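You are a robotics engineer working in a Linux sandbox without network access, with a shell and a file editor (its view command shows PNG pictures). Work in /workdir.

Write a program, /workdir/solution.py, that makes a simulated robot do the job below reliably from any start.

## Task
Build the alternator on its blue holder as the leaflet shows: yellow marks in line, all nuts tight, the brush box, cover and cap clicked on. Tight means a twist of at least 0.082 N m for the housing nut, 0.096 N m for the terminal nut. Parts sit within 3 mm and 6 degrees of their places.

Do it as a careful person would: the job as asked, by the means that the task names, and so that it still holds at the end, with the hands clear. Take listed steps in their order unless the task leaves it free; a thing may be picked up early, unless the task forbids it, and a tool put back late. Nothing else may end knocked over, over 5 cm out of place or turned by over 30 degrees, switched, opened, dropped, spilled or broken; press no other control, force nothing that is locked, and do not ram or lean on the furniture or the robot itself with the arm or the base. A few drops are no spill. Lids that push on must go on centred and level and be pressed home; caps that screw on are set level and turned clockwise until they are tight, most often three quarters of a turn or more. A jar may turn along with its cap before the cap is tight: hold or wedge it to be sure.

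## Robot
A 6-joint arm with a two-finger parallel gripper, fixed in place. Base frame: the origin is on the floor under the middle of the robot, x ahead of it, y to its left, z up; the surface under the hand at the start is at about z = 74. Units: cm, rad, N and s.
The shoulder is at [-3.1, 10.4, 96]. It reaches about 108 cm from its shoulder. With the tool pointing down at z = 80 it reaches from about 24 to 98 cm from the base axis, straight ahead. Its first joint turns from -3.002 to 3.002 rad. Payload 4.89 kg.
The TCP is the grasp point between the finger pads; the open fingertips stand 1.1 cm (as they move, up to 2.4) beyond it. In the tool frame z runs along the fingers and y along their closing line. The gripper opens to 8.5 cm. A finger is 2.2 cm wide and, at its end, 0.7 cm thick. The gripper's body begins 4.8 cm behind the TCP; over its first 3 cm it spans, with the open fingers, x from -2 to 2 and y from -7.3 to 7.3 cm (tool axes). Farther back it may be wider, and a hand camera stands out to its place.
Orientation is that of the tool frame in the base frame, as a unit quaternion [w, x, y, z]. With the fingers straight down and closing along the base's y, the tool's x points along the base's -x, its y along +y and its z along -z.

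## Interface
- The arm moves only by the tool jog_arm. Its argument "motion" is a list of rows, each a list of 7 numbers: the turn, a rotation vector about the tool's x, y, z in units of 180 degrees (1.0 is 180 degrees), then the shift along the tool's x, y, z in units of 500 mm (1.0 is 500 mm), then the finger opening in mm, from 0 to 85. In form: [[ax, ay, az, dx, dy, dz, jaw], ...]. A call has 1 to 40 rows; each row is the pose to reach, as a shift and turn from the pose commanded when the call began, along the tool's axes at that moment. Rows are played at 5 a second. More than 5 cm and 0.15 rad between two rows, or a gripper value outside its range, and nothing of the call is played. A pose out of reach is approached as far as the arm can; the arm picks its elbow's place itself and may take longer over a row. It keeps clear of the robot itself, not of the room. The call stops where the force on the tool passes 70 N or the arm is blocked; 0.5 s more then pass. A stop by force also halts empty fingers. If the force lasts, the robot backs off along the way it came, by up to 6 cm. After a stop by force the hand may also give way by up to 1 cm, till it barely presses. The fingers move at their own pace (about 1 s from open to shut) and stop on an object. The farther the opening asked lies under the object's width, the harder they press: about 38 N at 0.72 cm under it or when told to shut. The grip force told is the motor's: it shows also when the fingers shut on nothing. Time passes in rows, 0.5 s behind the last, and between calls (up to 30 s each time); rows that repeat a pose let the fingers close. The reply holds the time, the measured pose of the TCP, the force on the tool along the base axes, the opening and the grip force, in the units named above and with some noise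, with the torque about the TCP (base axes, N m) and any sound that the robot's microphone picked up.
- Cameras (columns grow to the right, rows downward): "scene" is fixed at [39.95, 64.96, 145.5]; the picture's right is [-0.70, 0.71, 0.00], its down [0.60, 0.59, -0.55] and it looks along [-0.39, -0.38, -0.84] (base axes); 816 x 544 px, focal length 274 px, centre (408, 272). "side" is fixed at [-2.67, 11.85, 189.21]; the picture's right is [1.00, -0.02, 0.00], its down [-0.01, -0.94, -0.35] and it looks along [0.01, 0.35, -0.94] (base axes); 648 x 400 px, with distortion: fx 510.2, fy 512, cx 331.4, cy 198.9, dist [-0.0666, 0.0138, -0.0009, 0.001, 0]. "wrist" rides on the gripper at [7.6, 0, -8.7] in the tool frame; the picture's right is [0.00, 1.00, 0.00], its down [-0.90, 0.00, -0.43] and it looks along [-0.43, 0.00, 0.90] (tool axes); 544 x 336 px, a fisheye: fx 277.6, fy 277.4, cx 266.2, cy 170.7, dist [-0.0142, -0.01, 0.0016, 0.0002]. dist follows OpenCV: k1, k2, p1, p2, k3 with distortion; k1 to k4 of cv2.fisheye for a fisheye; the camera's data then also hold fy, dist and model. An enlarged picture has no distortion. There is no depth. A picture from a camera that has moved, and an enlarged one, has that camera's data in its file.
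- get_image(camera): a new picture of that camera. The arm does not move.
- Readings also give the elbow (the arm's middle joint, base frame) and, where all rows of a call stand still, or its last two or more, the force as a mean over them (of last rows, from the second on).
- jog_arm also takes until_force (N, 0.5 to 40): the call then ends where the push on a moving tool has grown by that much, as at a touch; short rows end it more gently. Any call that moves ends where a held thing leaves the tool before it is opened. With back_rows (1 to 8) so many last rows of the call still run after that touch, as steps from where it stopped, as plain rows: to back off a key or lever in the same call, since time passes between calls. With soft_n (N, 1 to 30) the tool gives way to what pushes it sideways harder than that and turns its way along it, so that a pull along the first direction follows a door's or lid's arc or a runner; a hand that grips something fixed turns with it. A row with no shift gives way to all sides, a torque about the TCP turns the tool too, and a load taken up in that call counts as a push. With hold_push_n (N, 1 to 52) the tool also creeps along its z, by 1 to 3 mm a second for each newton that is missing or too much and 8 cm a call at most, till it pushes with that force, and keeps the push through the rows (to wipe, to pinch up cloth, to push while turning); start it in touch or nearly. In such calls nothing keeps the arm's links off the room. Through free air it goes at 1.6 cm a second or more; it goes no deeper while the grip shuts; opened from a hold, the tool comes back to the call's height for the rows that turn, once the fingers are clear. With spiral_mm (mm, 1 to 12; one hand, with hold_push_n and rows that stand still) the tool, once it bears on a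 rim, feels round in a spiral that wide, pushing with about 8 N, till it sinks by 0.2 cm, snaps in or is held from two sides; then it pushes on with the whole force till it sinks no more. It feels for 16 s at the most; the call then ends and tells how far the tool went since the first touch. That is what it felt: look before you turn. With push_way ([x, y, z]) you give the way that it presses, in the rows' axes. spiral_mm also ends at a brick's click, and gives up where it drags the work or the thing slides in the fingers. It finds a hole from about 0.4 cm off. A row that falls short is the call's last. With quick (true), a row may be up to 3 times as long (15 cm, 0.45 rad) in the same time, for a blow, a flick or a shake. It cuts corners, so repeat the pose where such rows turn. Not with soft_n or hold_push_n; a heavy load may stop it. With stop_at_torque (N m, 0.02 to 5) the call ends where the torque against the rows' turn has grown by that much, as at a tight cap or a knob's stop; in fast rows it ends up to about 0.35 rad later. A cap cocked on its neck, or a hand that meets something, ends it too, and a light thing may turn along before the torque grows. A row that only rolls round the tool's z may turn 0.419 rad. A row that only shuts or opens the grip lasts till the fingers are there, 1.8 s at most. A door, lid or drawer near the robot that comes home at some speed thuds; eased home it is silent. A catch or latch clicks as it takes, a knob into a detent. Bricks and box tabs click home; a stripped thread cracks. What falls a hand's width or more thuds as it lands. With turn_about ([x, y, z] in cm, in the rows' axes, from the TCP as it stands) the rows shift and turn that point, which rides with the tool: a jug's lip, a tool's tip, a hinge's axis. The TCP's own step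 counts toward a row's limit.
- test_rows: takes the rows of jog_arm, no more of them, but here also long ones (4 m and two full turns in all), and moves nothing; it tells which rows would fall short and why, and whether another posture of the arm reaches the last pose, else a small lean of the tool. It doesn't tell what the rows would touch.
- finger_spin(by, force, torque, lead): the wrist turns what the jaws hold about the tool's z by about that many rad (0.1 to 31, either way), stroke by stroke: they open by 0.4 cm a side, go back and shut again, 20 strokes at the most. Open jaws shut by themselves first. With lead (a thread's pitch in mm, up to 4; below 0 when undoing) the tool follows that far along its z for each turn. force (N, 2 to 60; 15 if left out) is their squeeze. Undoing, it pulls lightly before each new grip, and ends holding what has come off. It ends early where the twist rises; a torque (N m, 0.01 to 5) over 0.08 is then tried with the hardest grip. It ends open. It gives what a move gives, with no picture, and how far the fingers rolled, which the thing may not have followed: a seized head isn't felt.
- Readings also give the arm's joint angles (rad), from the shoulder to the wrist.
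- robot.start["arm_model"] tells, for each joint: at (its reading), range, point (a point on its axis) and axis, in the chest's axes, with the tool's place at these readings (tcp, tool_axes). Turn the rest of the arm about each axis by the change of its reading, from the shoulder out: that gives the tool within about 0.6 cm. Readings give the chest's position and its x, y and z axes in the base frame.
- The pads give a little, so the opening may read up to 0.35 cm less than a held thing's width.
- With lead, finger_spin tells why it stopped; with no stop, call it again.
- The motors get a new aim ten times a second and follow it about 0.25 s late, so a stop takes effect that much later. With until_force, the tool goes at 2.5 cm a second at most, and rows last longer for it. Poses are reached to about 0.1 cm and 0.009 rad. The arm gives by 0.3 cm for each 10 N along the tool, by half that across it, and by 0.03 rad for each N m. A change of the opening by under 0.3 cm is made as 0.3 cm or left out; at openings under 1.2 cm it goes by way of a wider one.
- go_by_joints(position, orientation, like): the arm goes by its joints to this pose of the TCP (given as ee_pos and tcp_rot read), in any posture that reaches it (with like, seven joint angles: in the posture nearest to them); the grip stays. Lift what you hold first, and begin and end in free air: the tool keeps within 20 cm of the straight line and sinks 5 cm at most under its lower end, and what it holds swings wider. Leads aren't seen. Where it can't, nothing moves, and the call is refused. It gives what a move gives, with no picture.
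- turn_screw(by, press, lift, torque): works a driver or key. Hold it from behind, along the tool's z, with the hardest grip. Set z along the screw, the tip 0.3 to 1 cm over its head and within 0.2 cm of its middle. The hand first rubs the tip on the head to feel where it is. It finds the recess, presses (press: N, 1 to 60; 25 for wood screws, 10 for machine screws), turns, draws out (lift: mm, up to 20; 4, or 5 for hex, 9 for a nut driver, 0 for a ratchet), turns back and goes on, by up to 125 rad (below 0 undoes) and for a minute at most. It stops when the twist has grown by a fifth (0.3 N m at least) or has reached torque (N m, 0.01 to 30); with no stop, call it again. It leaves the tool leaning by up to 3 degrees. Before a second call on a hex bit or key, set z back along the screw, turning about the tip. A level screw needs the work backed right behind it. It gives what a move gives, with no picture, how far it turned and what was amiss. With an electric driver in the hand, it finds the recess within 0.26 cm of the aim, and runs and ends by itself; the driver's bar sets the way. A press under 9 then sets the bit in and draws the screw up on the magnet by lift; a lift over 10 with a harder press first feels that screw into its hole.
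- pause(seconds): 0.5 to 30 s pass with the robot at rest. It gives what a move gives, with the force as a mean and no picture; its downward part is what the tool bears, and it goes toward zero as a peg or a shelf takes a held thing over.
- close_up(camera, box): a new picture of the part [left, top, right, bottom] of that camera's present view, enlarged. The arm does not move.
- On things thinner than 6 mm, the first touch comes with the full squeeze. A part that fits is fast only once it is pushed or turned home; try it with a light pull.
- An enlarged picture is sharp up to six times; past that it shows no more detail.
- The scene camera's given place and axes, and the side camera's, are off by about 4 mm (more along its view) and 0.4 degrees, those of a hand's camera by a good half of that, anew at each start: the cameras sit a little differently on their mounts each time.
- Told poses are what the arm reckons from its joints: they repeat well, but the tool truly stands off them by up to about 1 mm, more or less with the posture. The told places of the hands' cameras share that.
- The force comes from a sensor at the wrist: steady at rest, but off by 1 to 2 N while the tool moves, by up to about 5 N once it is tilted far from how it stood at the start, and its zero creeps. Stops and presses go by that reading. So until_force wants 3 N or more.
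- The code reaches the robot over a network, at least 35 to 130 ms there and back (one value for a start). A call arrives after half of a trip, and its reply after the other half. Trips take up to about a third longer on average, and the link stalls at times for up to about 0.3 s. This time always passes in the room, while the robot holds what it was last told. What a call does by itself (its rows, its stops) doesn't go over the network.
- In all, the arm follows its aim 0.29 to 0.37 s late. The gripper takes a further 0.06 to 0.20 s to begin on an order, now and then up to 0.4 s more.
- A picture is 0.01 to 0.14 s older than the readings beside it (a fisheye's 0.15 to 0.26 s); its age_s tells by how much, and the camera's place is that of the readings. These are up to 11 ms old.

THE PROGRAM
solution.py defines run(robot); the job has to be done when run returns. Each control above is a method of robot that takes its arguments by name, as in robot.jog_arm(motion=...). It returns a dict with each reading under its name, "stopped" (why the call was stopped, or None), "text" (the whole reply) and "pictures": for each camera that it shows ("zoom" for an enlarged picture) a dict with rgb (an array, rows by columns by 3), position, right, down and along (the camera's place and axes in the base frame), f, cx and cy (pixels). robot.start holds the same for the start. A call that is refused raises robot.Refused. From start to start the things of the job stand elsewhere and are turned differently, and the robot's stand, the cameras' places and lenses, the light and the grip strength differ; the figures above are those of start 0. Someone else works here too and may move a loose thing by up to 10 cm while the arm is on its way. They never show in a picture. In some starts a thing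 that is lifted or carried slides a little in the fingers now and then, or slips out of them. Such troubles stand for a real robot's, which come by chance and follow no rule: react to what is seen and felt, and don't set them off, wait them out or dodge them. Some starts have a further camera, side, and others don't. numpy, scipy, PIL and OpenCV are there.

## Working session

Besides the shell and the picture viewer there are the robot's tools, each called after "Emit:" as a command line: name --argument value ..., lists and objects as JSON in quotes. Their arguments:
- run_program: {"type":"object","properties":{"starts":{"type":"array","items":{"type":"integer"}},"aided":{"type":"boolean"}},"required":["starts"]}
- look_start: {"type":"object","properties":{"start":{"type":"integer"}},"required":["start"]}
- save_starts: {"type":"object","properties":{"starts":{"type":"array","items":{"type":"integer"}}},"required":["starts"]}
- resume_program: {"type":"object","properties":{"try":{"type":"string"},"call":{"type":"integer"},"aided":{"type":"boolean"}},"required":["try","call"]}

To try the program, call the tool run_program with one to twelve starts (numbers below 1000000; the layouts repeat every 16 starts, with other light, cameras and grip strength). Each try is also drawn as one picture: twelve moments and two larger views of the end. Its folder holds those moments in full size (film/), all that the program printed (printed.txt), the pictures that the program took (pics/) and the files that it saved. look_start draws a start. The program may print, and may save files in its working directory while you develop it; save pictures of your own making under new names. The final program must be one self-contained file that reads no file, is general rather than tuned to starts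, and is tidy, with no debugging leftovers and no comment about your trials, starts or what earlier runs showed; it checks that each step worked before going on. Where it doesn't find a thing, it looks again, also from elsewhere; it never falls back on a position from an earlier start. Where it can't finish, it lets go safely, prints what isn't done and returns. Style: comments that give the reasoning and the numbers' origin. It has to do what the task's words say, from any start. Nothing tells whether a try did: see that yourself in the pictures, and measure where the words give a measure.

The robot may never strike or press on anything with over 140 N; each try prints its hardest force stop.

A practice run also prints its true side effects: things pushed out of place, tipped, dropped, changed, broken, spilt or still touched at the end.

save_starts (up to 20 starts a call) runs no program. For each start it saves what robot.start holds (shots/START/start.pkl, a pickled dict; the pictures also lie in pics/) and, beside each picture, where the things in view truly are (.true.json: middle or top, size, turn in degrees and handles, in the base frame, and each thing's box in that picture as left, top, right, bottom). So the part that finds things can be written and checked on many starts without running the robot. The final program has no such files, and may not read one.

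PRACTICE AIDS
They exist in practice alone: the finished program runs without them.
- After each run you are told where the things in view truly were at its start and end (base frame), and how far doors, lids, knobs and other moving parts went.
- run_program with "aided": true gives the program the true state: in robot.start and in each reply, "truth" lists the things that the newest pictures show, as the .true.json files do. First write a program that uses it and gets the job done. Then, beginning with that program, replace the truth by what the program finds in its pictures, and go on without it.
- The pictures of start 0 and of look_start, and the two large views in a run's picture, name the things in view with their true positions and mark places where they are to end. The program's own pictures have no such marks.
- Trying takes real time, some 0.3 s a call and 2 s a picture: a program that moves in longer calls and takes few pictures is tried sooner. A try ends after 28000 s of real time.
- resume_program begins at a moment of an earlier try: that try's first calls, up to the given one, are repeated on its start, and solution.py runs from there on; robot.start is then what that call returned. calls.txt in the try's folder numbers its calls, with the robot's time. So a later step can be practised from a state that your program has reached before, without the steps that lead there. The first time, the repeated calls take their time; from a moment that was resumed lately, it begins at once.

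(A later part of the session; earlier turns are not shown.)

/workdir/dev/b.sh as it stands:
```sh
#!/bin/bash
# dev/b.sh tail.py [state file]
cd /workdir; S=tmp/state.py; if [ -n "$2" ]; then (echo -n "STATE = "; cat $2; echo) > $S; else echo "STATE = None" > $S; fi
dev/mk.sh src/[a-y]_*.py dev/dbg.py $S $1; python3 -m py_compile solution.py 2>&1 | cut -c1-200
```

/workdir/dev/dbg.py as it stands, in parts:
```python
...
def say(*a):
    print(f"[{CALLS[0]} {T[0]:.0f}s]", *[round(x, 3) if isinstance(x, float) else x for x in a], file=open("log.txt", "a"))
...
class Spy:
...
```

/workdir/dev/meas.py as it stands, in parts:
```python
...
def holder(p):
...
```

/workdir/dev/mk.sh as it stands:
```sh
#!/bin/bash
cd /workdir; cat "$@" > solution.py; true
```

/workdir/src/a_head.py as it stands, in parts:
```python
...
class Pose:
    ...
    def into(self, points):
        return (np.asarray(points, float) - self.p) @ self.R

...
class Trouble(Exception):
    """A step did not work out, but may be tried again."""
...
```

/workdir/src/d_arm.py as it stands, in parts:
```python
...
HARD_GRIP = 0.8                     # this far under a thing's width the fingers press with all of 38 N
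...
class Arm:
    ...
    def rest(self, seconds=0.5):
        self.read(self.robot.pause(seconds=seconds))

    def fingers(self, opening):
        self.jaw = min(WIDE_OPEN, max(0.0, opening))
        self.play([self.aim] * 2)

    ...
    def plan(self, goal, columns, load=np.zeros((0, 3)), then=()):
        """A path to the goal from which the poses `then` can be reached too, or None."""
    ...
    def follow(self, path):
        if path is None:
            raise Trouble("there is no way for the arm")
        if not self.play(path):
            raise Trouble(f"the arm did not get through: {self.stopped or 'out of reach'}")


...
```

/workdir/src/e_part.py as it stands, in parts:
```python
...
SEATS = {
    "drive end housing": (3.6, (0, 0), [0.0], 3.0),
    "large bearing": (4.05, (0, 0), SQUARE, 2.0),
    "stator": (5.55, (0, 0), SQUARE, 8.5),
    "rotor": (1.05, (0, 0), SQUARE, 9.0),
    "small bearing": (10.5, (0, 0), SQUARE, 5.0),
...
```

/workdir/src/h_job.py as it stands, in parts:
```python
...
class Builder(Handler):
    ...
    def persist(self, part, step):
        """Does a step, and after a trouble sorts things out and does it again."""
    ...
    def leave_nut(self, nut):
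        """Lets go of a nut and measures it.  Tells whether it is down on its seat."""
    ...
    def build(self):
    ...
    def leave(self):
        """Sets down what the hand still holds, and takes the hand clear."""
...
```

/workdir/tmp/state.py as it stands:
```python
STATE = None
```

```bash
cd /workdir && cat src/e_part.py; cat src/a_head.py
```

```text
# ------------------------------------------------------------------------------------------
# The parts: where the fingers take them and where they belong
# ------------------------------------------------------------------------------------------

class Grip:
    """Where the fingers take a part: its width there, their tips' height, and the hand's yaws."""

    def __init__(self, width, tips, yaws=(0.0,), at=(0, 0), spare=1.2):
        self.width, self.tips, self.yaws, self.at, self.spare = width, tips, yaws, at, spare

    def hand(self, yaw, lean=0.0):
        """The hand in the part's frame.  It leans about the closing line, so the pads stay flat on the part."""
        tips = hand_pose((*self.at, self.tips + 0.4 * abs(math.sin(lean))), yaw) @ Pose(R=turn([0, lean, 0]))
        # When leaning, the tips' low corner comes 0.4 cm from the part's middle, or it would miss a flat part.
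        return tips @ Pose((0.7 * np.sign(lean), 0, -tip_reach(self.width)))


TERMINAL_WAY = math.atan2(TERMINAL[1], TERMINAL[0])
SQUARE = every(PI / 2)                      # between the four studs
PAST_TERMINAL = every(PI, TERMINAL_WAY)     # the hand's narrow side towards the terminal stud

# The first grip is the one to build with; the others serve to fetch a part from an awkward place.
GRIPS = {
    "drive end housing": [Grip(4.5, 0.65, SQUARE, spare=1.0), Grip(0.56, 7.0, every(PI / 6), STUDS[0]),
                          Grip(0.56, 7.0, every(PI / 6), STUDS[2])],
    "large bearing": [Grip(3.5, 0.45)],
    # Too wide to span.  Its weight prises the fingers off its wall unless they reach far down the core.
    "stator": [Grip(1.25, 1.15, every(PI), (0, 4.36), spare=1.4)],
    "rotor": [Grip(1.2, 9.9, spare=2.0)],
    "small bearing": [Grip(2.8, 0.2)],
    "sleeve": [Grip(3.3, 0.2)],
    "slip ring housing": [Grip(2.9, 3.7, PAST_TERMINAL), Grip(0.57, 6.5, every(PI / 12), TERMINAL, spare=1.6)],
    "housing nut": [Grip(1.19, 0.25, [PI / 2], spare=1.0), Grip(1.19, 0.65, [PI / 2], spare=0.8)],
    "regulator": [Grip(1.39, 0.25)],
    "rectifier": [Grip(1.68, 1.2, every(PI / 6), TERMINAL)],
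    "brush box": [Grip(3.7, 1.0, every(PI), (0, -0.71)),
                  Grip(2.28, 0.4, np.add.outer(every(PI, PI / 2), [-0.4, -0.2, 0, 0.2, 0.4]).ravel(), spare=1.0)],
    "cover": [Grip(3.37, 3.55, PAST_TERMINAL), Grip(3.37, 3.55, every(PI / 12))],
    "bush": [Grip(2.08, 1.65)],
    "terminal nut": [Grip(1.41, 0.45, [PI / 2], spare=1.0)],          # high, to clear the cover's boss
    "cap": [Grip(1.49, 0.4)],
}

# A toppled part is taken across its axis: its width there, and that point in its own frame.
# It can be stood up by the first grip only.
TOPPLED_GRIPS = {
    "rotor": [(1.2, (0, 0, 12.0)), (7.4, (0, 0, 6.7))],
    "sleeve": [(3.3, (0, 0, 0.42))],
    "housing nut": [(1.37, (0, 0, 0.55))],
    "regulator": [(3.4, (0, 0, 0.45))],
    "brush box": [(3.7, (0, -0.71, 0.85))],
    "bush": [(2.08, (0, 0, 1.9))],
    "terminal nut": [(1.63, (0, 0, 0.45))],
    "cap": [(1.49, (0, 0, 0.8))],
}

# Where each part belongs: the height of its foot over the holder's, its place, how it may be
# turned (for round parts: the hand's yaw), and from how high above it is lowered.
SEATS = {
    "drive end housing": (3.6, (0, 0), [0.0], 3.0),
    "large bearing": (4.05, (0, 0), SQUARE, 2.0),
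    "stator": (5.55, (0, 0), SQUARE, 8.5),
    "rotor": (1.05, (0, 0), SQUARE, 9.0),
    "small bearing": (10.5, (0, 0), SQUARE, 5.0),
    "sleeve": (10.55, (0, 0), SQUARE, 5.0),
    "slip ring housing": (8.47, (0, 0), [0.0], 7.0),
    "housing nut": (12.02, None, None, 3.0),
    "regulator": (12.03, REGULATOR_AT, every(PI), 1.8),
    "rectifier": (12.03, (0, 0), [0.0], 8.2),
    "brush box": (13.1, (0, 0), [0.0], 2.6),
    "cover": (12.03, (0, 0), [0.0], 4.2),
    "bush": (14.0, TERMINAL, PAST_TERMINAL, 6.2),
    "terminal nut": (16.3, TERMINAL, None, 4.0),
    "cap": (17.48, TERMINAL, PAST_TERMINAL, 3.0),
}


class Part:
    def __init__(self, name, pose=None):
        self.name, self.pose = name, pose
        self.shape = SHAPES[name]
        self.built = False
        self.stud, self.tight = None, False     # of a nut
        self.lost = False                       # whether it had to be searched for, and so may lie any way up
        self.missed = []                        # places where a close look did not find it, or no grip would do
        self.bumped = []                        # poses of the hand in which the fingers did not get it

    def refuted(self):
        """A place that has failed twice is not the part's, whatever it seems."""
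        return [p for p in self.missed if sum(norm(p - q) < 1.5 for q in self.missed) > 1]

    def bumps(self, hand):
        """How often the hand has failed in about that pose, or in the one turned by half a turn."""
        return sum(norm(hand.p - old.p) < 0.7 and abs(np.diag(hand.R.T @ old.R)).min() > 0.96 for old in self.bumped)

    def grips(self):
        if not self.shape.tilt:
            return GRIPS[self.name]
        places = [(width, self.shape.rest.out(point)) for width, point in TOPPLED_GRIPS[self.name]]
        return [Grip(width, max(0.15, z - 1.0), every(PI), (x, y), spare=min(1.6, WIDE_OPEN - width))
                for width, (x, y, z) in places]

    def tipped(self):
        """Its shape once the hand has tipped it towards upright."""
        return self.shape.tilt and self.shape.halfway or SHAPES[self.name]

    def in_the_way(self, grip, points):
        """Whether the part's own studs, or the body of a toppled rotor, would meet those points of the hand."""
        own = SHAPES[self.name].columns(Pose())
        if self.shape.tilt:
            return gap(self.shape.rest.into(points), own[own[:, 2] > 2]) < 0.2
        return gap(points, own[(own[:, 3] > grip.tips + 3) & (np.linalg.norm(own[:, :2] - grip.at, axis=1) > 1)]) < 0.4

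    def columns(self):
        return self.shape.columns(self.pose)

    def footprint(self, margin):
        """Circles round it.  The taller it is, the farther its image spreads in slanting views."""
        columns = self.columns()
        return np.c_[columns[:, :2], columns[:, 2] + margin + 0.15 * np.minimum(columns[:, 3] - self.pose.p[2], 5)]

    def alike(self):
        """All the poses in which it stands just the same."""
        return [self.pose @ Pose.level((0, 0, 0), a) for a in every(self.shape.period or PI / 12)]

    def stand_ins(self):
        """Level poses about the middle of a small part that lies awkwardly, each with what speaks against it.

        Upright fingers can pinch it as if it lay so; best low down, and along the line about which it tilts."""
        if self.shape.period or self.shape.size > 2.5:
            return []
        half = self.shape.height / 2
        return [(Pose.level(self.pose.out([0, 0, half]) + (up - half) * UP, a),
                 1.5 * up + 2 * abs(self.pose.R[:, 2] @ heading(a + PI / 2)))
                for up in (0.0, 0.15, 0.3, 0.45) for a in every(PI / 18)]


"""Builds the small alternator on its blue holder, in the leaflet's order.

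Units are cm, rad and N.  Each part has a frame of its own: the origin lies on its axis at the
height of its foot, and once it is built in, its yellow mark points along -y and the holder's
thick pin stands on +x.  All sizes were measured on enlarged pictures of the parts.
"""
import contextlib
import functools
import itertools
import math

import cv2
import numpy as np
from scipy.spatial.distance import cdist
from scipy.spatial.transform import Rotation

PI = math.pi
UP = np.array([0.0, 0.0, 1.0])


def wrap(angle):
    return (angle + PI) % (2 * PI) - PI


def turn(vector):
    return Rotation.from_rotvec(vector).as_matrix()


def rotvec(matrix):
    return Rotation.from_matrix(matrix).as_rotvec()


def heading(angle):
    return np.array([math.cos(angle), math.sin(angle), 0.0])


def every(step, first=0.0):
    """Angles all round."""
    return first + np.arange(round(2 * PI / step)) * step


def ramp(value, zero, one):
    return np.clip((value - zero) / (one - zero), 0, 1)


def norm(vector):
    return float(np.linalg.norm(vector))


class Pose:
    """A frame: its origin p and its axes, the columns of R."""

    def __init__(self, p=(0, 0, 0), R=None):
        self.p = np.array(p, float)
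        self.R = np.eye(3) if R is None else np.array(R, float)

    @staticmethod
    def level(p, yaw=0.0):
        return Pose(p, turn(yaw * UP))

    def __matmul__(self, other):
        return Pose(self.p + self.R @ other.p, self.R @ other.R)

    def inverse(self):
        return Pose(-self.R.T @ self.p, self.R.T)

    def out(self, points):
        """Points of this frame, in the outer one."""
        return np.asarray(points, float) @ self.R.T + self.p

    def into(self, points):
        return (np.asarray(points, float) - self.p) @ self.R

    def shifted(self, by):
        return Pose(self.p + by, self.R)

    def raised(self, by):
        return self.shifted(by * UP)

    @property
    def yaw(self):
        return math.atan2(self.R[1, 0] - self.R[0, 1], self.R[0, 0] + self.R[1, 1])

    @property
    def tilt(self):
        return math.acos(min(1.0, max(-1.0, self.R[2, 2])))


class Trouble(Exception):
    """A step did not work out, but may be tried again."""


class GiveUp(Exception):
    """The job cannot go on."""
```

```bash
cd /workdir && cat src/d_arm.py; cat dev/dbg.py
```

```text
# ------------------------------------------------------------------------------------------
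# The arm: paths, guarded moves and the fingers
# ------------------------------------------------------------------------------------------

WIDE_OPEN = 8.5
ROW_SHIFT, ROW_TURN = 4.5, 0.14     # a little under the 5 cm and 0.15 rad that a row may take
ROLL_LIMIT = 2.85                   # the last joint ends at 3.05 rad
HARD_GRIP = 0.8                     # this far under a thing's width the fingers press with all of 38 N
# The joints move in steps, so the readings scatter this much round the commanded pose.
SCATTER = np.diag([0.035, 0.035, 0.035, 0.0025, 0.0025, 0.004]) ** 2
LINK_SKIN = 5.0 * np.array([-UP] + [heading(a) - 0.5 * UP for a in every(PI / 3)])      # links are 9 cm thick


def hand_pose(p, yaw):
    """Fingers straight down.  The camera looks along heading(yaw); they close across it."""
    return Pose(p, turn(yaw * UP) @ np.diag([-1.0, 1.0, -1.0]))


def hand_yaw(pose):
    return Pose(R=pose.R * [-1, 1, -1]).yaw


@functools.lru_cache(maxsize=None)
def hand_points(opening, step=0.7):
    """Points all over fingers, knuckles, palm, wrist and what it carries, in the tool frame."""
    tip, half = tip_reach(opening), opening / 2

    def steps(a, b):
        return np.linspace(a, b, 1 + math.ceil(abs(b - a) / step))

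    def frame(x0, x1, y0, y1, z):
        return ([(x, y, z) for x in steps(x0, x1) for y in (y0, y1, -y0, -y1)]
                + [(x, side * y, z) for x in (x0, x1) for y in steps(y0, y1) for side in (-1, 1)])

    # Cuts through a finger, from its root to its tip: z, half its width, its inner and outer y.
    cuts = np.array([(-9.5, 2.0, 0.0, 5.5), (-6.2, 2.0, 0.0, 6.3 + half / 4), (tip - 4.6, 2.0, half, half + 3.1),
                     (tip - 4.0, 2.0, half, half + 2.6), (tip - 3.4, 1.4, half, half + 2.0),
                     (tip - 2.2, 1.1, half, half + 1.0), (tip, 1.1, half, half + 0.8)])
    points = []
    for z in np.r_[steps(-9.5, tip), cuts[:, 0]]:
        wide, inner, outer = (np.interp(z, cuts[:, 0], cuts[:, k]) for k in (1, 2, 3))
        points += frame(-wide, wide, inner, outer, z)
    for z, r in ((-6.5, 3.8), (-9.0, 4.0), (-12.0, 4.6), (-16.0, 5.0), (-20.0, 5.5), (-25.0, 6.5)):
        points += [r * heading(a / r) + z * UP for a in steps(0, 2 * PI * r)]
    for z in (-7.8, -12.0):     # the camera on its bracket, and the box opposite to it
        points += [(x, y, z) for x in steps(3.7, 10.4) for y in steps(-2.6, 2.6)]
        points += [(x, y, z) for x in steps(-5.7, -3.7) for y in steps(-1.9, 1.9)]
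    return np.unique(np.round(points, 2), axis=0)


def beside(points, columns):
    """The columns (x, y, radius, top) near the points, and each point's distance from their walls."""
    low, high, reach = points[:, :2].min(0), points[:, :2].max(0), columns[:, 2:3] + 2.0
    near = ((columns[:, :2] > low - reach) & (columns[:, :2] < high + reach)).all(1)
    columns = columns[near & (columns[:, 3] > points[:, 2].min() - 2.0)]
    return columns, cdist(points[:, :2], columns[:, :2]) - columns[:, 2]


def gap(points, columns):
    """How near the points come to any of the columns, up to 2 cm."""
    columns, aside = beside(points, columns)
    return float(np.maximum(aside, points[:, 2:] - columns[:, 3]).min(initial=2.0))


def lift_needed(points, columns):
    """How far the points must rise to pass the columns by 2 cm."""
    columns, aside = beside(points, columns)
    return float((columns[:, 3] + 2.0 - points[:, 2:])[aside < 2.0].max(initial=0.0))


class Arm:
    def __init__(self, robot):
        self.robot = robot
        self.snapped = False                            # whether a click was heard since this was cleared
        self.read(robot.start)
        self.aim, self.doubt = self.tool, SCATTER       # the commanded pose, and its covariance
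        self.jaw = WIDE_OPEN                            # the opening asked for
        self.shoulder = np.array(robot.start["chest position"]) + robot.start["arm_model"]["point"][0]

    def read(self, reply):
        w, x, y, z = reply["tcp_rot"]
        self.tool = Pose(reply["ee_pos"], Rotation.from_quat([x, y, z, w]).as_matrix())
        self.opening = reply["grip_width"]
        self.force = np.array(reply.get("mean force", reply["ft_force"]), float)
        self.torque = np.array(reply["wrist_torque"], float)
        self.stopped = reply["stopped"] or ""
        self.snapped |= "snap" in str(reply.get("heard", ""))
        self.heard = str(reply.get("heard", ""))  #D
        self.short = any(key.startswith("out of reach") for key in reply)

    # From the arm model: the wrist's centre lies 24.2 cm behind the TCP, 13.33 cm beside the
    # arm's plane and 9.97 cm from the forearm's end; upper arm and forearm are 42.5 and 39.2 cm long.

    def _wrist(self, p, way):
        """For fingers at p that point along `way`: the tool's x at no roll, and the forearm's end."""
        wrist = p - 24.2 * way - self.shoulder
        first = math.atan2(wrist[1], wrist[0]) - math.asin(min(1.0, 13.33 / norm(wrist[:2])))
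        across = heading(first + PI / 2)
        link = np.cross(across, way)
        link /= norm(link)
        return link, wrist + 9.97 * link - 13.33 * across

    def roll(self, pose):
        """The last joint's angle at that pose."""
        link, _ = self._wrist(pose.p, pose.R[:, 2])
        return math.atan2(np.cross(link, pose.R[:, 0]) @ pose.R[:, 2], link @ pose.R[:, 0])

    def rolled(self, p, roll, way=-UP):
        x = turn(roll * way) @ self._wrist(np.asarray(p, float), way)[0]
        return Pose(p, np.array([x, np.cross(way, x), way]).T)

    def spare_reach(self, pose):
        return 80.5 - norm(self._wrist(pose.p, pose.R[:, 2])[1])

    def links(self, pose):
        """Points on the underside of wrist and forearm, which hang low when the hand leans."""
        link, end = self._wrist(pose.p, pose.R[:, 2])
        wrist, across = pose.out([0, 0, -24.2]) - self.shoulder, np.cross(UP, end) / norm(end[:2])
        along = (norm(end) ** 2 + 42.5 ** 2 - 39.2 ** 2) / (2 * norm(end))
        elbow = (along * end + math.sqrt(max(0.0, 42.5 ** 2 - along ** 2)) * np.cross(end, across)) / norm(end)
        axis = np.vstack([np.linspace(wrist - 2 * link, wrist + 9.97 * link, 4),
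                          np.linspace(wrist + 9.97 * link, end - 2 * across, 5), np.linspace(end, elbow, 10)])
        return (self.shoulder + axis[:, None] + LINK_SKIN).reshape(-1, 3)

    def reaches(self, pose):
        return self.spare_reach(pose) > 0 and abs(self.roll(pose)) < ROLL_LIMIT

    def polar(self, p):
        x, y, _ = p - self.shoulder
        return math.hypot(x, y), math.atan2(y, x)

    def _rows(self, poses, jaws):
        back = self.aim.inverse()
        steps = [back @ pose for pose in poses]
        return [[*map(float, rotvec(step.R) / PI), *map(float, step.p / 50), 10.0 * float(jaw)]
                for step, jaw in zip(steps, jaws)]

    def _track(self, aim):
        """Rows count from the commanded pose, which is not told: a Kalman filter follows it."""
        swing = np.eye(6)
        swing[:3, 3:] = np.cross(np.eye(3), aim.p - self.aim.p).T
        self.aim, self.doubt = aim, swing @ self.doubt @ swing.T + 0.03 * SCATTER
        if norm(self.force[:2]) < 2.5 and self.force[2] < 3.0:      # nothing bends the arm
            gain = self.doubt @ np.linalg.inv(self.doubt + SCATTER)
            step = gain @ np.r_[self.tool.p - aim.p, rotvec(self.tool.R @ aim.R.T)]
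            self.aim = Pose(aim.p + step[:3], turn(step[3:]) @ aim.R)
            self.doubt = self.doubt - gain @ self.doubt

    def _lose_track(self):
        """After the robot has steered by itself.  It gives by 0.03 cm for each newton."""
        self.aim, self.doubt = self.tool.shifted(-0.03 * max(self.force[2], 0) * UP), 25 * SCATTER

    def _send(self, poses, jaws, **how):
        self.read(self.robot.jog_arm(motion=self._rows(poses, jaws), **how))
        way = poses[-1].p - self.aim.p
        if "on the row's line" in self.stopped and norm(way) > 0.01:
            self._track(Pose(self.aim.p + way * ((self.tool.p - self.aim.p) @ way) / (way @ way), poses[-1].R))
        elif self.stopped or self.short or "hold_push_n" in how:
            self._lose_track()
        else:
            self._track(poses[-1])
        if "left the tool" in self.stopped:
            raise Trouble("the part slipped out of the fingers")
        return not (self.stopped or self.short)

    def play(self, poses, **how):
        """Plays poses as rows.  Tells whether all were played."""
        while poses:
            poses = self.line(self.aim, poses[0], 4.95, 0.149) + poses[1:]
            if not self._send(poses[:40], [self.jaw] * 40, **how):
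                return False
            poses = poses[40:]
        return True

    @staticmethod
    def line(start, goal, shift=ROW_SHIFT, angle=ROW_TURN):
        way, spin = goal.p - start.p, rotvec(goal.R @ start.R.T)
        n = max(1, math.ceil(norm(way) / shift), math.ceil(norm(spin) / angle))
        return [Pose(start.p + way * k / n, turn(spin * k / n) @ start.R) for k in range(1, n + 1)]

    def move(self, goal, shift=ROW_SHIFT):
        """Straight through free air."""
        self.follow(self.line(self.aim, goal, shift))

    def feel(self, goal, force=5.0, shift=0.25):
        """Straight to the goal or to a touch.  Tells whether it got there."""
        return self.play(self.line(self.aim, goal, shift, 0.05), until_force=force)

    def press(self, force, rows=6, **how):
        self.play([self.aim] * rows, hold_push_n=force, **how)

    def rest(self, seconds=0.5):
        self.read(self.robot.pause(seconds=seconds))

    def fingers(self, opening):
        self.jaw = min(WIDE_OPEN, max(0.0, opening))
        self.play([self.aim] * 2)

    @staticmethod
    def rolls(start, angle):
        """Rows that only roll, and so may turn by 0.419 rad each.  Clockwise from above is positive."""
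        n = max(1, math.ceil(abs(angle) / 0.41))
        return [start @ Pose.level((0, 0, 0), angle * k / n) for k in range(1, n + 1)]

    def stroke(self, angle, **how):
        """Rolls with the fingers shut.  Tells whether it went all the way."""
        return self._send(self.rolls(self.aim, angle), [self.jaw] * 40, **how)

    def regrip(self, goal, wide, tight):
        """Opens, shifts and rolls to the goal, and shuts again."""
        roll = self.roll(self.aim)
        start = self.rolled(goal.p, roll)
        rolls = self.rolls(start, self.roll(goal) - roll)
        self.jaw = tight
        # The arm follows 0.3 s late: one row at rest lets it arrive before the fingers do.
        return self._send([self.aim, start] + rolls + [rolls[-1]] * 2, [wide] * (len(rolls) + 3) + [tight])

    def route(self, goal, columns, points, near, far, swing):
        """A path round the base, between the radii near and far, that rises just enough to clear the columns.

        A far end is left or approached at a slant, by that swing in bearing."""
        ends = []
        for pose in (self.aim, goal):
            r, bearing = self.polar(pose.p)
            ends.append(np.r_[r, bearing, self.roll(pose), turn(-bearing * UP) @ pose.R[:, 2]])
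        out = [np.r_[np.clip(end[0], near, far), end[1] + swing * (end[0] > far), end[2:]] for end in ends]
        track = [ends[0]]
        for a, b in zip([ends[0]] + out, out + [ends[1]]):
            change = np.abs(b - a)
            n = math.ceil(max(math.hypot(change[0], change[1] * max(a[0], b[0])) / 3.2,
                              (abs(b[1] - a[1] - b[2] + a[2]) + norm(change[3:])) / 0.125) - 1e-6)
            track += [a + (b - a) * k / n for k in range(1, n + 1)]
        poses = []
        for r, bearing, roll, *way in track:
            p = (self.shoulder + r * heading(bearing)) * [1, 1, 0] + min(self.aim.p[2], goal.p[2]) * UP
            pose = self.rolled(p, roll, turn(bearing * UP) @ way / norm(way))
            poses.append(pose.raised(max(lift_needed(pose.out(points), columns),
                                         lift_needed(self.links(pose), columns) - 1.5)))
        need = np.array([self.aim.p[2]] + [pose.p[2] for pose in poses] + [goal.p[2]])
        # One hump; each height is taken a step early and left a step late, as the arm cuts corners.
        need = np.maximum(np.maximum(need[:-2], need[2:]), need[1:-1])
        heights = np.minimum(np.maximum.accumulate(need), np.maximum.accumulate(need[::-1])[::-1])
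        path, last = [], self.aim
        for pose, z in zip(poses, heights):
            pose = pose.raised(z - pose.p[2])
            path += self.line(last, pose, 4.8, 0.145)
            last = pose
        return path + self.line(last, goal, 3.0)

    def passable(self, path):
        """The stretch is reckoned here; whether the robot is in its own way, only the robot knows."""
        if min(map(self.spare_reach, path)) < min(0.0, self.spare_reach(self.aim)) - 0.3:
            return False
        places = [self.polar(pose.p) for pose in path]
        if all(r > 52 and abs(bearing) < 2.4 for r, bearing in places) and all(pose.R[2, 2] < -0.99 for pose in path):
            return True
        rows = np.array(self._rows(path[::-math.ceil(len(path) / 40)][::-1], [self.jaw] * 40))
        # The test takes turns literally, so past 180 degrees they must go on instead of flipping over.
        for last, row in zip(rows, rows[1:]):
            if last[:3] @ row[:3] < -0.25:
                row[:3] *= 1 - 2 / norm(row[:3])
        return "would fall short" not in self.robot.test_rows(motion=rows.tolist())["text"]

    def plan(self, goal, columns, load=np.zeros((0, 3)), then=()):
        """A path to the goal from which the poses `then` can be reached too, or None."""
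        points = np.vstack([hand_points(round(self.jaw, 1), 1.5), hand_points(round(self.opening, 1), 1.5), load])
        for detour in ((0, 200, 0), (45, 200, 0), (55, 200, 0), (50, 68, 0), (50, 68, 0.3), (50, 68, -0.3)):
            path = self.route(goal, columns, points, *detour)
            if self.passable(path + list(then)):
                return path + [goal]
        return None

    def follow(self, path):
        if path is None:
            raise Trouble("there is no way for the arm")
        if not self.play(path):
            raise Trouble(f"the arm did not get through: {self.stopped or 'out of reach'}")


class Eye:
    """The wrist camera."""

    def __init__(self, robot, arm):
        self.robot, self.arm = robot, arm
        picture = robot.start["pictures"]["wrist"]
        self.lens = {key: picture[key] for key in ("f", "fy", "cx", "cy", "dist")}
        self.size = np.array(picture["rgb"].shape[1::-1])
        self.mount = arm.tool.inverse() @ camera_pose(picture)
        self.fix = Pose()

    def look(self, point, radius):
        """An enlarged picture of all that lies within `radius` of a point."""
        q = (self.arm.tool @ self.mount).into(point)
        off = math.atan2(norm(q[:2]), q[2])
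        bent = off * (1 + sum(k * off ** (2 * n + 2) for n, k in enumerate(self.lens["dist"])))
        middle = bent * q[:2] / max(norm(q[:2]), 1e-9) * [self.lens["f"], self.lens["fy"]]
        middle = np.clip(middle + [self.lens["cx"], self.lens["cy"]], 10, self.size - 10)
        # Past six times, an enlargement shows nothing more.
        half = max(self.lens["f"] * math.atan(radius / norm(q)), self.size[0] / 12)
        half = np.minimum(half, np.minimum(middle, self.size - middle))
        return self.enlarge([*(middle - half), *(middle + half)])

    def enlarge(self, box):
        picture = self.robot.close_up(camera="wrist", box=[int(round(v)) for v in box])["pictures"]["zoom"]
        return View(picture, self.arm.tool, self.arm.opening, self.fix)

    def look_around(self):
        """Two overlapping pictures of the upper two thirds of the view, which the fingers leave free."""
        width, height = self.size
        return [self.enlarge([width * left, 0, width * (left + 0.48), height * 0.68]) for left in (0.08, 0.43)]

    def takes_in(self, hand, points):
        """Which points `look_around` would show well from that pose of the hand."""
        x, y, z = (hand @ self.mount).into(points).T
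        return (np.abs(x) < 0.72 * z) & (y > -0.58 * z) & (y < 0.08 * z)


import pickle, base64, zlib, time
np.set_printoptions(suppress=True, precision=3, linewidth=160)
CALLS = [0]
T = [0.0]
def say(*a):
    print(f"[{CALLS[0]} {T[0]:.0f}s]", *[round(x, 3) if isinstance(x, float) else x for x in a], file=open("log.txt", "a"))
def note(tag, part, pose, view, score, a=None, b=None, quiet=False):
    extra = ""
    if a is not None:
        extra = f"d={b.p - a.p} r={rotvec(b.R @ a.R.T)}"
    if not quiet: say(tag, part.name, pose.p, round(pose.yaw, 3), f"tilt {pose.tilt:.3f} sup {score:.2f}", extra)
    im = view.rgb.copy()
    pts, _, _ = visible_edges(part.shape, pose, view)
    for u in view.project(pts):
        cv2.circle(im, (int(round(u[0] * 8)), int(round(u[1] * 8))), 8, (0, 255, 0), -1, cv2.LINE_AA, 3)
    name = f"v{CALLS[0]:04d}_{tag}_{part.name.replace(' ', '')}"
    cv2.imwrite(name + ".jpg", im[::-1, ::-1, ::-1])
    dump(name, view, pose=(pose.p, pose.R), part=part.name)
def dump(name, view, **kw):
    pickle.dump(dict(jpg=cv2.imencode(".png", view.rgb)[1], f=view.f, centre=view.centre, told=(view.told.p, view.told.R), camera=(view.camera.p, view.camera.R),
                     tool=view.tool and (view.tool.p, view.tool.R), opening=view.opening, **kw), open(name + ".pk", "wb"))
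def snap(w, tag, point, radius):
    v = w.eye.look(point, radius); cv2.imwrite(f"v{CALLS[0]:04d}_{tag}.jpg", v.rgb[::-1, ::-1, ::-1]); dump(f"v{CALLS[0]:04d}_{tag}", v); return v
class Spy:
    def __init__(self, robot):
        self._r, self.start, self.Refused = robot, robot.start, robot.Refused
    def __getattr__(self, name):
        f = getattr(self._r, name)
        def call(**kw):
            r = f(**kw); CALLS[0] += 1; T[0] = r.get("time", T[0]); self.last = r
            with open("trace.pk", "ab") as h: pickle.dump((CALLS[0], name, kw, {k: v for k, v in r.items() if k not in ("pictures", "truth")}), h)
            for line in r["text"].split("\n"):
                if "sound" in line.lower() or "hear" in line.lower(): say("SOUND", line)
            return r
        return call
def flat(o):
    if isinstance(o, Pose): return ("Pose", o.p.tolist(), o.R.tolist())
    if isinstance(o, np.ndarray): return ("arr", o.tolist(), o.shape)
    if isinstance(o, dict): return {k: flat(v) for k, v in o.items()}
    if isinstance(o, (list, tuple)): return [flat(v) for v in o]
    if isinstance(o, np.floating): return float(o)
    return o
def unflat(o):
    if isinstance(o, tuple) and o and o[0] == "Pose": return Pose(o[1], o[2])
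    if isinstance(o, tuple) and o and o[0] == "arr": return np.array(o[1]).reshape(o[2])
    if isinstance(o, dict): return {k: unflat(v) for k, v in o.items()}
    if isinstance(o, list): return [unflat(v) for v in o]
    return o
def checkpoint(w, tag):
    w.arm.rest()
    skip = ("robot", "rng", "dropped", "arm", "eye", "parts", "holder", "held", "shape", "grip")
    own = lambda o: flat({k: v for k, v in vars(o).items() if k not in skip})
    state = dict(w=own(w), arm=own(w.arm), eye=own(w.eye), parts=[own(p) for p in w.parts], calls=CALLS[0], holder=own(w.holder),
                 held=w.parts.index(w.held) if w.held else None, grip=GRIPS[w.held.name].index(w.grip) if w.held else None)
    open(f"state_{CALLS[0]:04d}_{tag.replace(' ', '')}.txt", "w").write(repr(state))
def restore(cls, robot, state):
    state = unflat(state)
    w = cls.__new__(cls); w.__dict__.update(state["w"]); w.robot = robot
    w.arm = Arm.__new__(Arm); w.arm.__dict__.update(state["arm"]); w.arm.robot = robot
    w.eye = Eye.__new__(Eye); w.eye.__dict__.update(state["eye"]); w.eye.robot = robot; w.eye.arm = w.arm
    def make(d):
        p = Part(d["name"]); p.__dict__.update(d); return p
    w.parts = [make(d) for d in state["parts"]]
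    w.holder = w.parts.pop(state["holder"]) if isinstance(state["holder"], int) else make(state["holder"])
    w.held = None if state["held"] is None else w.parts[state["held"]]
    w.grip = w.held and GRIPS[w.held.name][state["grip"]]
    CALLS[0] = state["calls"]; w.arm.snapped = False; w.arm.read(robot.start)
    return w
def st(w, tag, seat=None):
    a = w.arm
    say(tag, "depth %.3f" % w.depth(seat) if seat and w.held else "", "tips %.3f" % (a.tool.p[2] - tip_reach(a.opening) - w.bench), "F", a.force, "T", a.torque, "w", a.opening, a.stopped[:30], a.heard)
def B(w, name): return next(p for p in w.parts if p.name == name and p.built)
def true_of(robot, name):
    t = robot.get_image(camera="wrist").get("truth")
    t = t["things"] if isinstance(t, dict) else t
    return [(x["centre"], x.get("turn")) for x in t or [] if name in x["name"]]
```

```bash
cd /workdir && cat > dev/r10.py <<'EOF'
import random
TRUE = {"stator": "wound stator", "rotor": "small rotor", "sleeve": "bearing sleeve", "rectifier": "small rectifier", "regulator": "blue regulator", "bush": "terminal bush", "cover": "end cover", "cap": "terminal cap"}
class Dropper(Builder):
    armed = False
    def go(self, goal):
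        if self.armed and self.held:
            self.armed = False
            arm, part, path = self.arm, self.held, self.plan(goal)
            k = self.rng.choice([0, 1, self.rng.randint(2, len(path)), self.rng.randint(2, len(path)), len(path) - 2, len(path)])
            if k: arm.follow(path[:k])
            arm.rest()
            arm.fingers(self.grip.width + 0.4)
            say("DROP", part.name, "row", k, "of", len(path), "at", self.holder.pose.into((arm.tool @ self.in_hand).p))
            arm.fingers(self.grip.width - HARD_GRIP); arm.rest()
            r = self.robot.get_image(camera="scene"); t = r.get("truth") or []; t = t["things"] if isinstance(t, dict) else t
            say("TRUE", [(self.holder.pose.into(x["centre"]).round(1).tolist(), x.get("tilt")) for x in t if x["name"] == TRUE.get(part.name, part.name)])
            raise Trouble("dropped on purpose")
        super().go(goal)
    def fetch(self, part, seats):
        super().fetch(part, seats)
        if part not in self.dropped:
            self.dropped.append(part)
            self.armed = self.rng.random() < {"drive end housing": 0.3, "stator": 0.3, "rotor": 0.75}.get(part.name, 0.8)
    def assemble(self, names):
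        for name in names:
            try:
                super().assemble([name])
            except GiveUp as reason:
                say("FAILED", name, reason)
                if name in list(SEATS)[:7]: raise
                self.leave()
                for part in self.parts:
                    if part.name == name and not part.built: part.built = True
    def fasten(self, name, studs):
        for stud in studs[:2]:
            nut = self.part(name)
            self.persist(nut, functools.partial(self.start_nut, nut, stud))
            if name == "housing nut": self.leave_nut(nut)
            else: self.persist(nut, functools.partial(self.run_down, nut))
def run(robot):
    robot = Spy(robot)
    w = Dropper(robot); w.rng = random.Random(int(robot.start["pictures"]["wrist"]["rgb"].sum())); w.dropped = []
    try:
        w.build()
    except (Trouble, GiveUp, robot.Refused) as reason:
        print(f"Stopped, as {reason}.")
    w.leave()
EOF
cp -r src old/src_1500; dev/b.sh dev/r10.py; df -h . | tail -1; du -sh runs
```

```text
/dev/vda        252G  8.4G   73G  11% /
6.9G	runs
```

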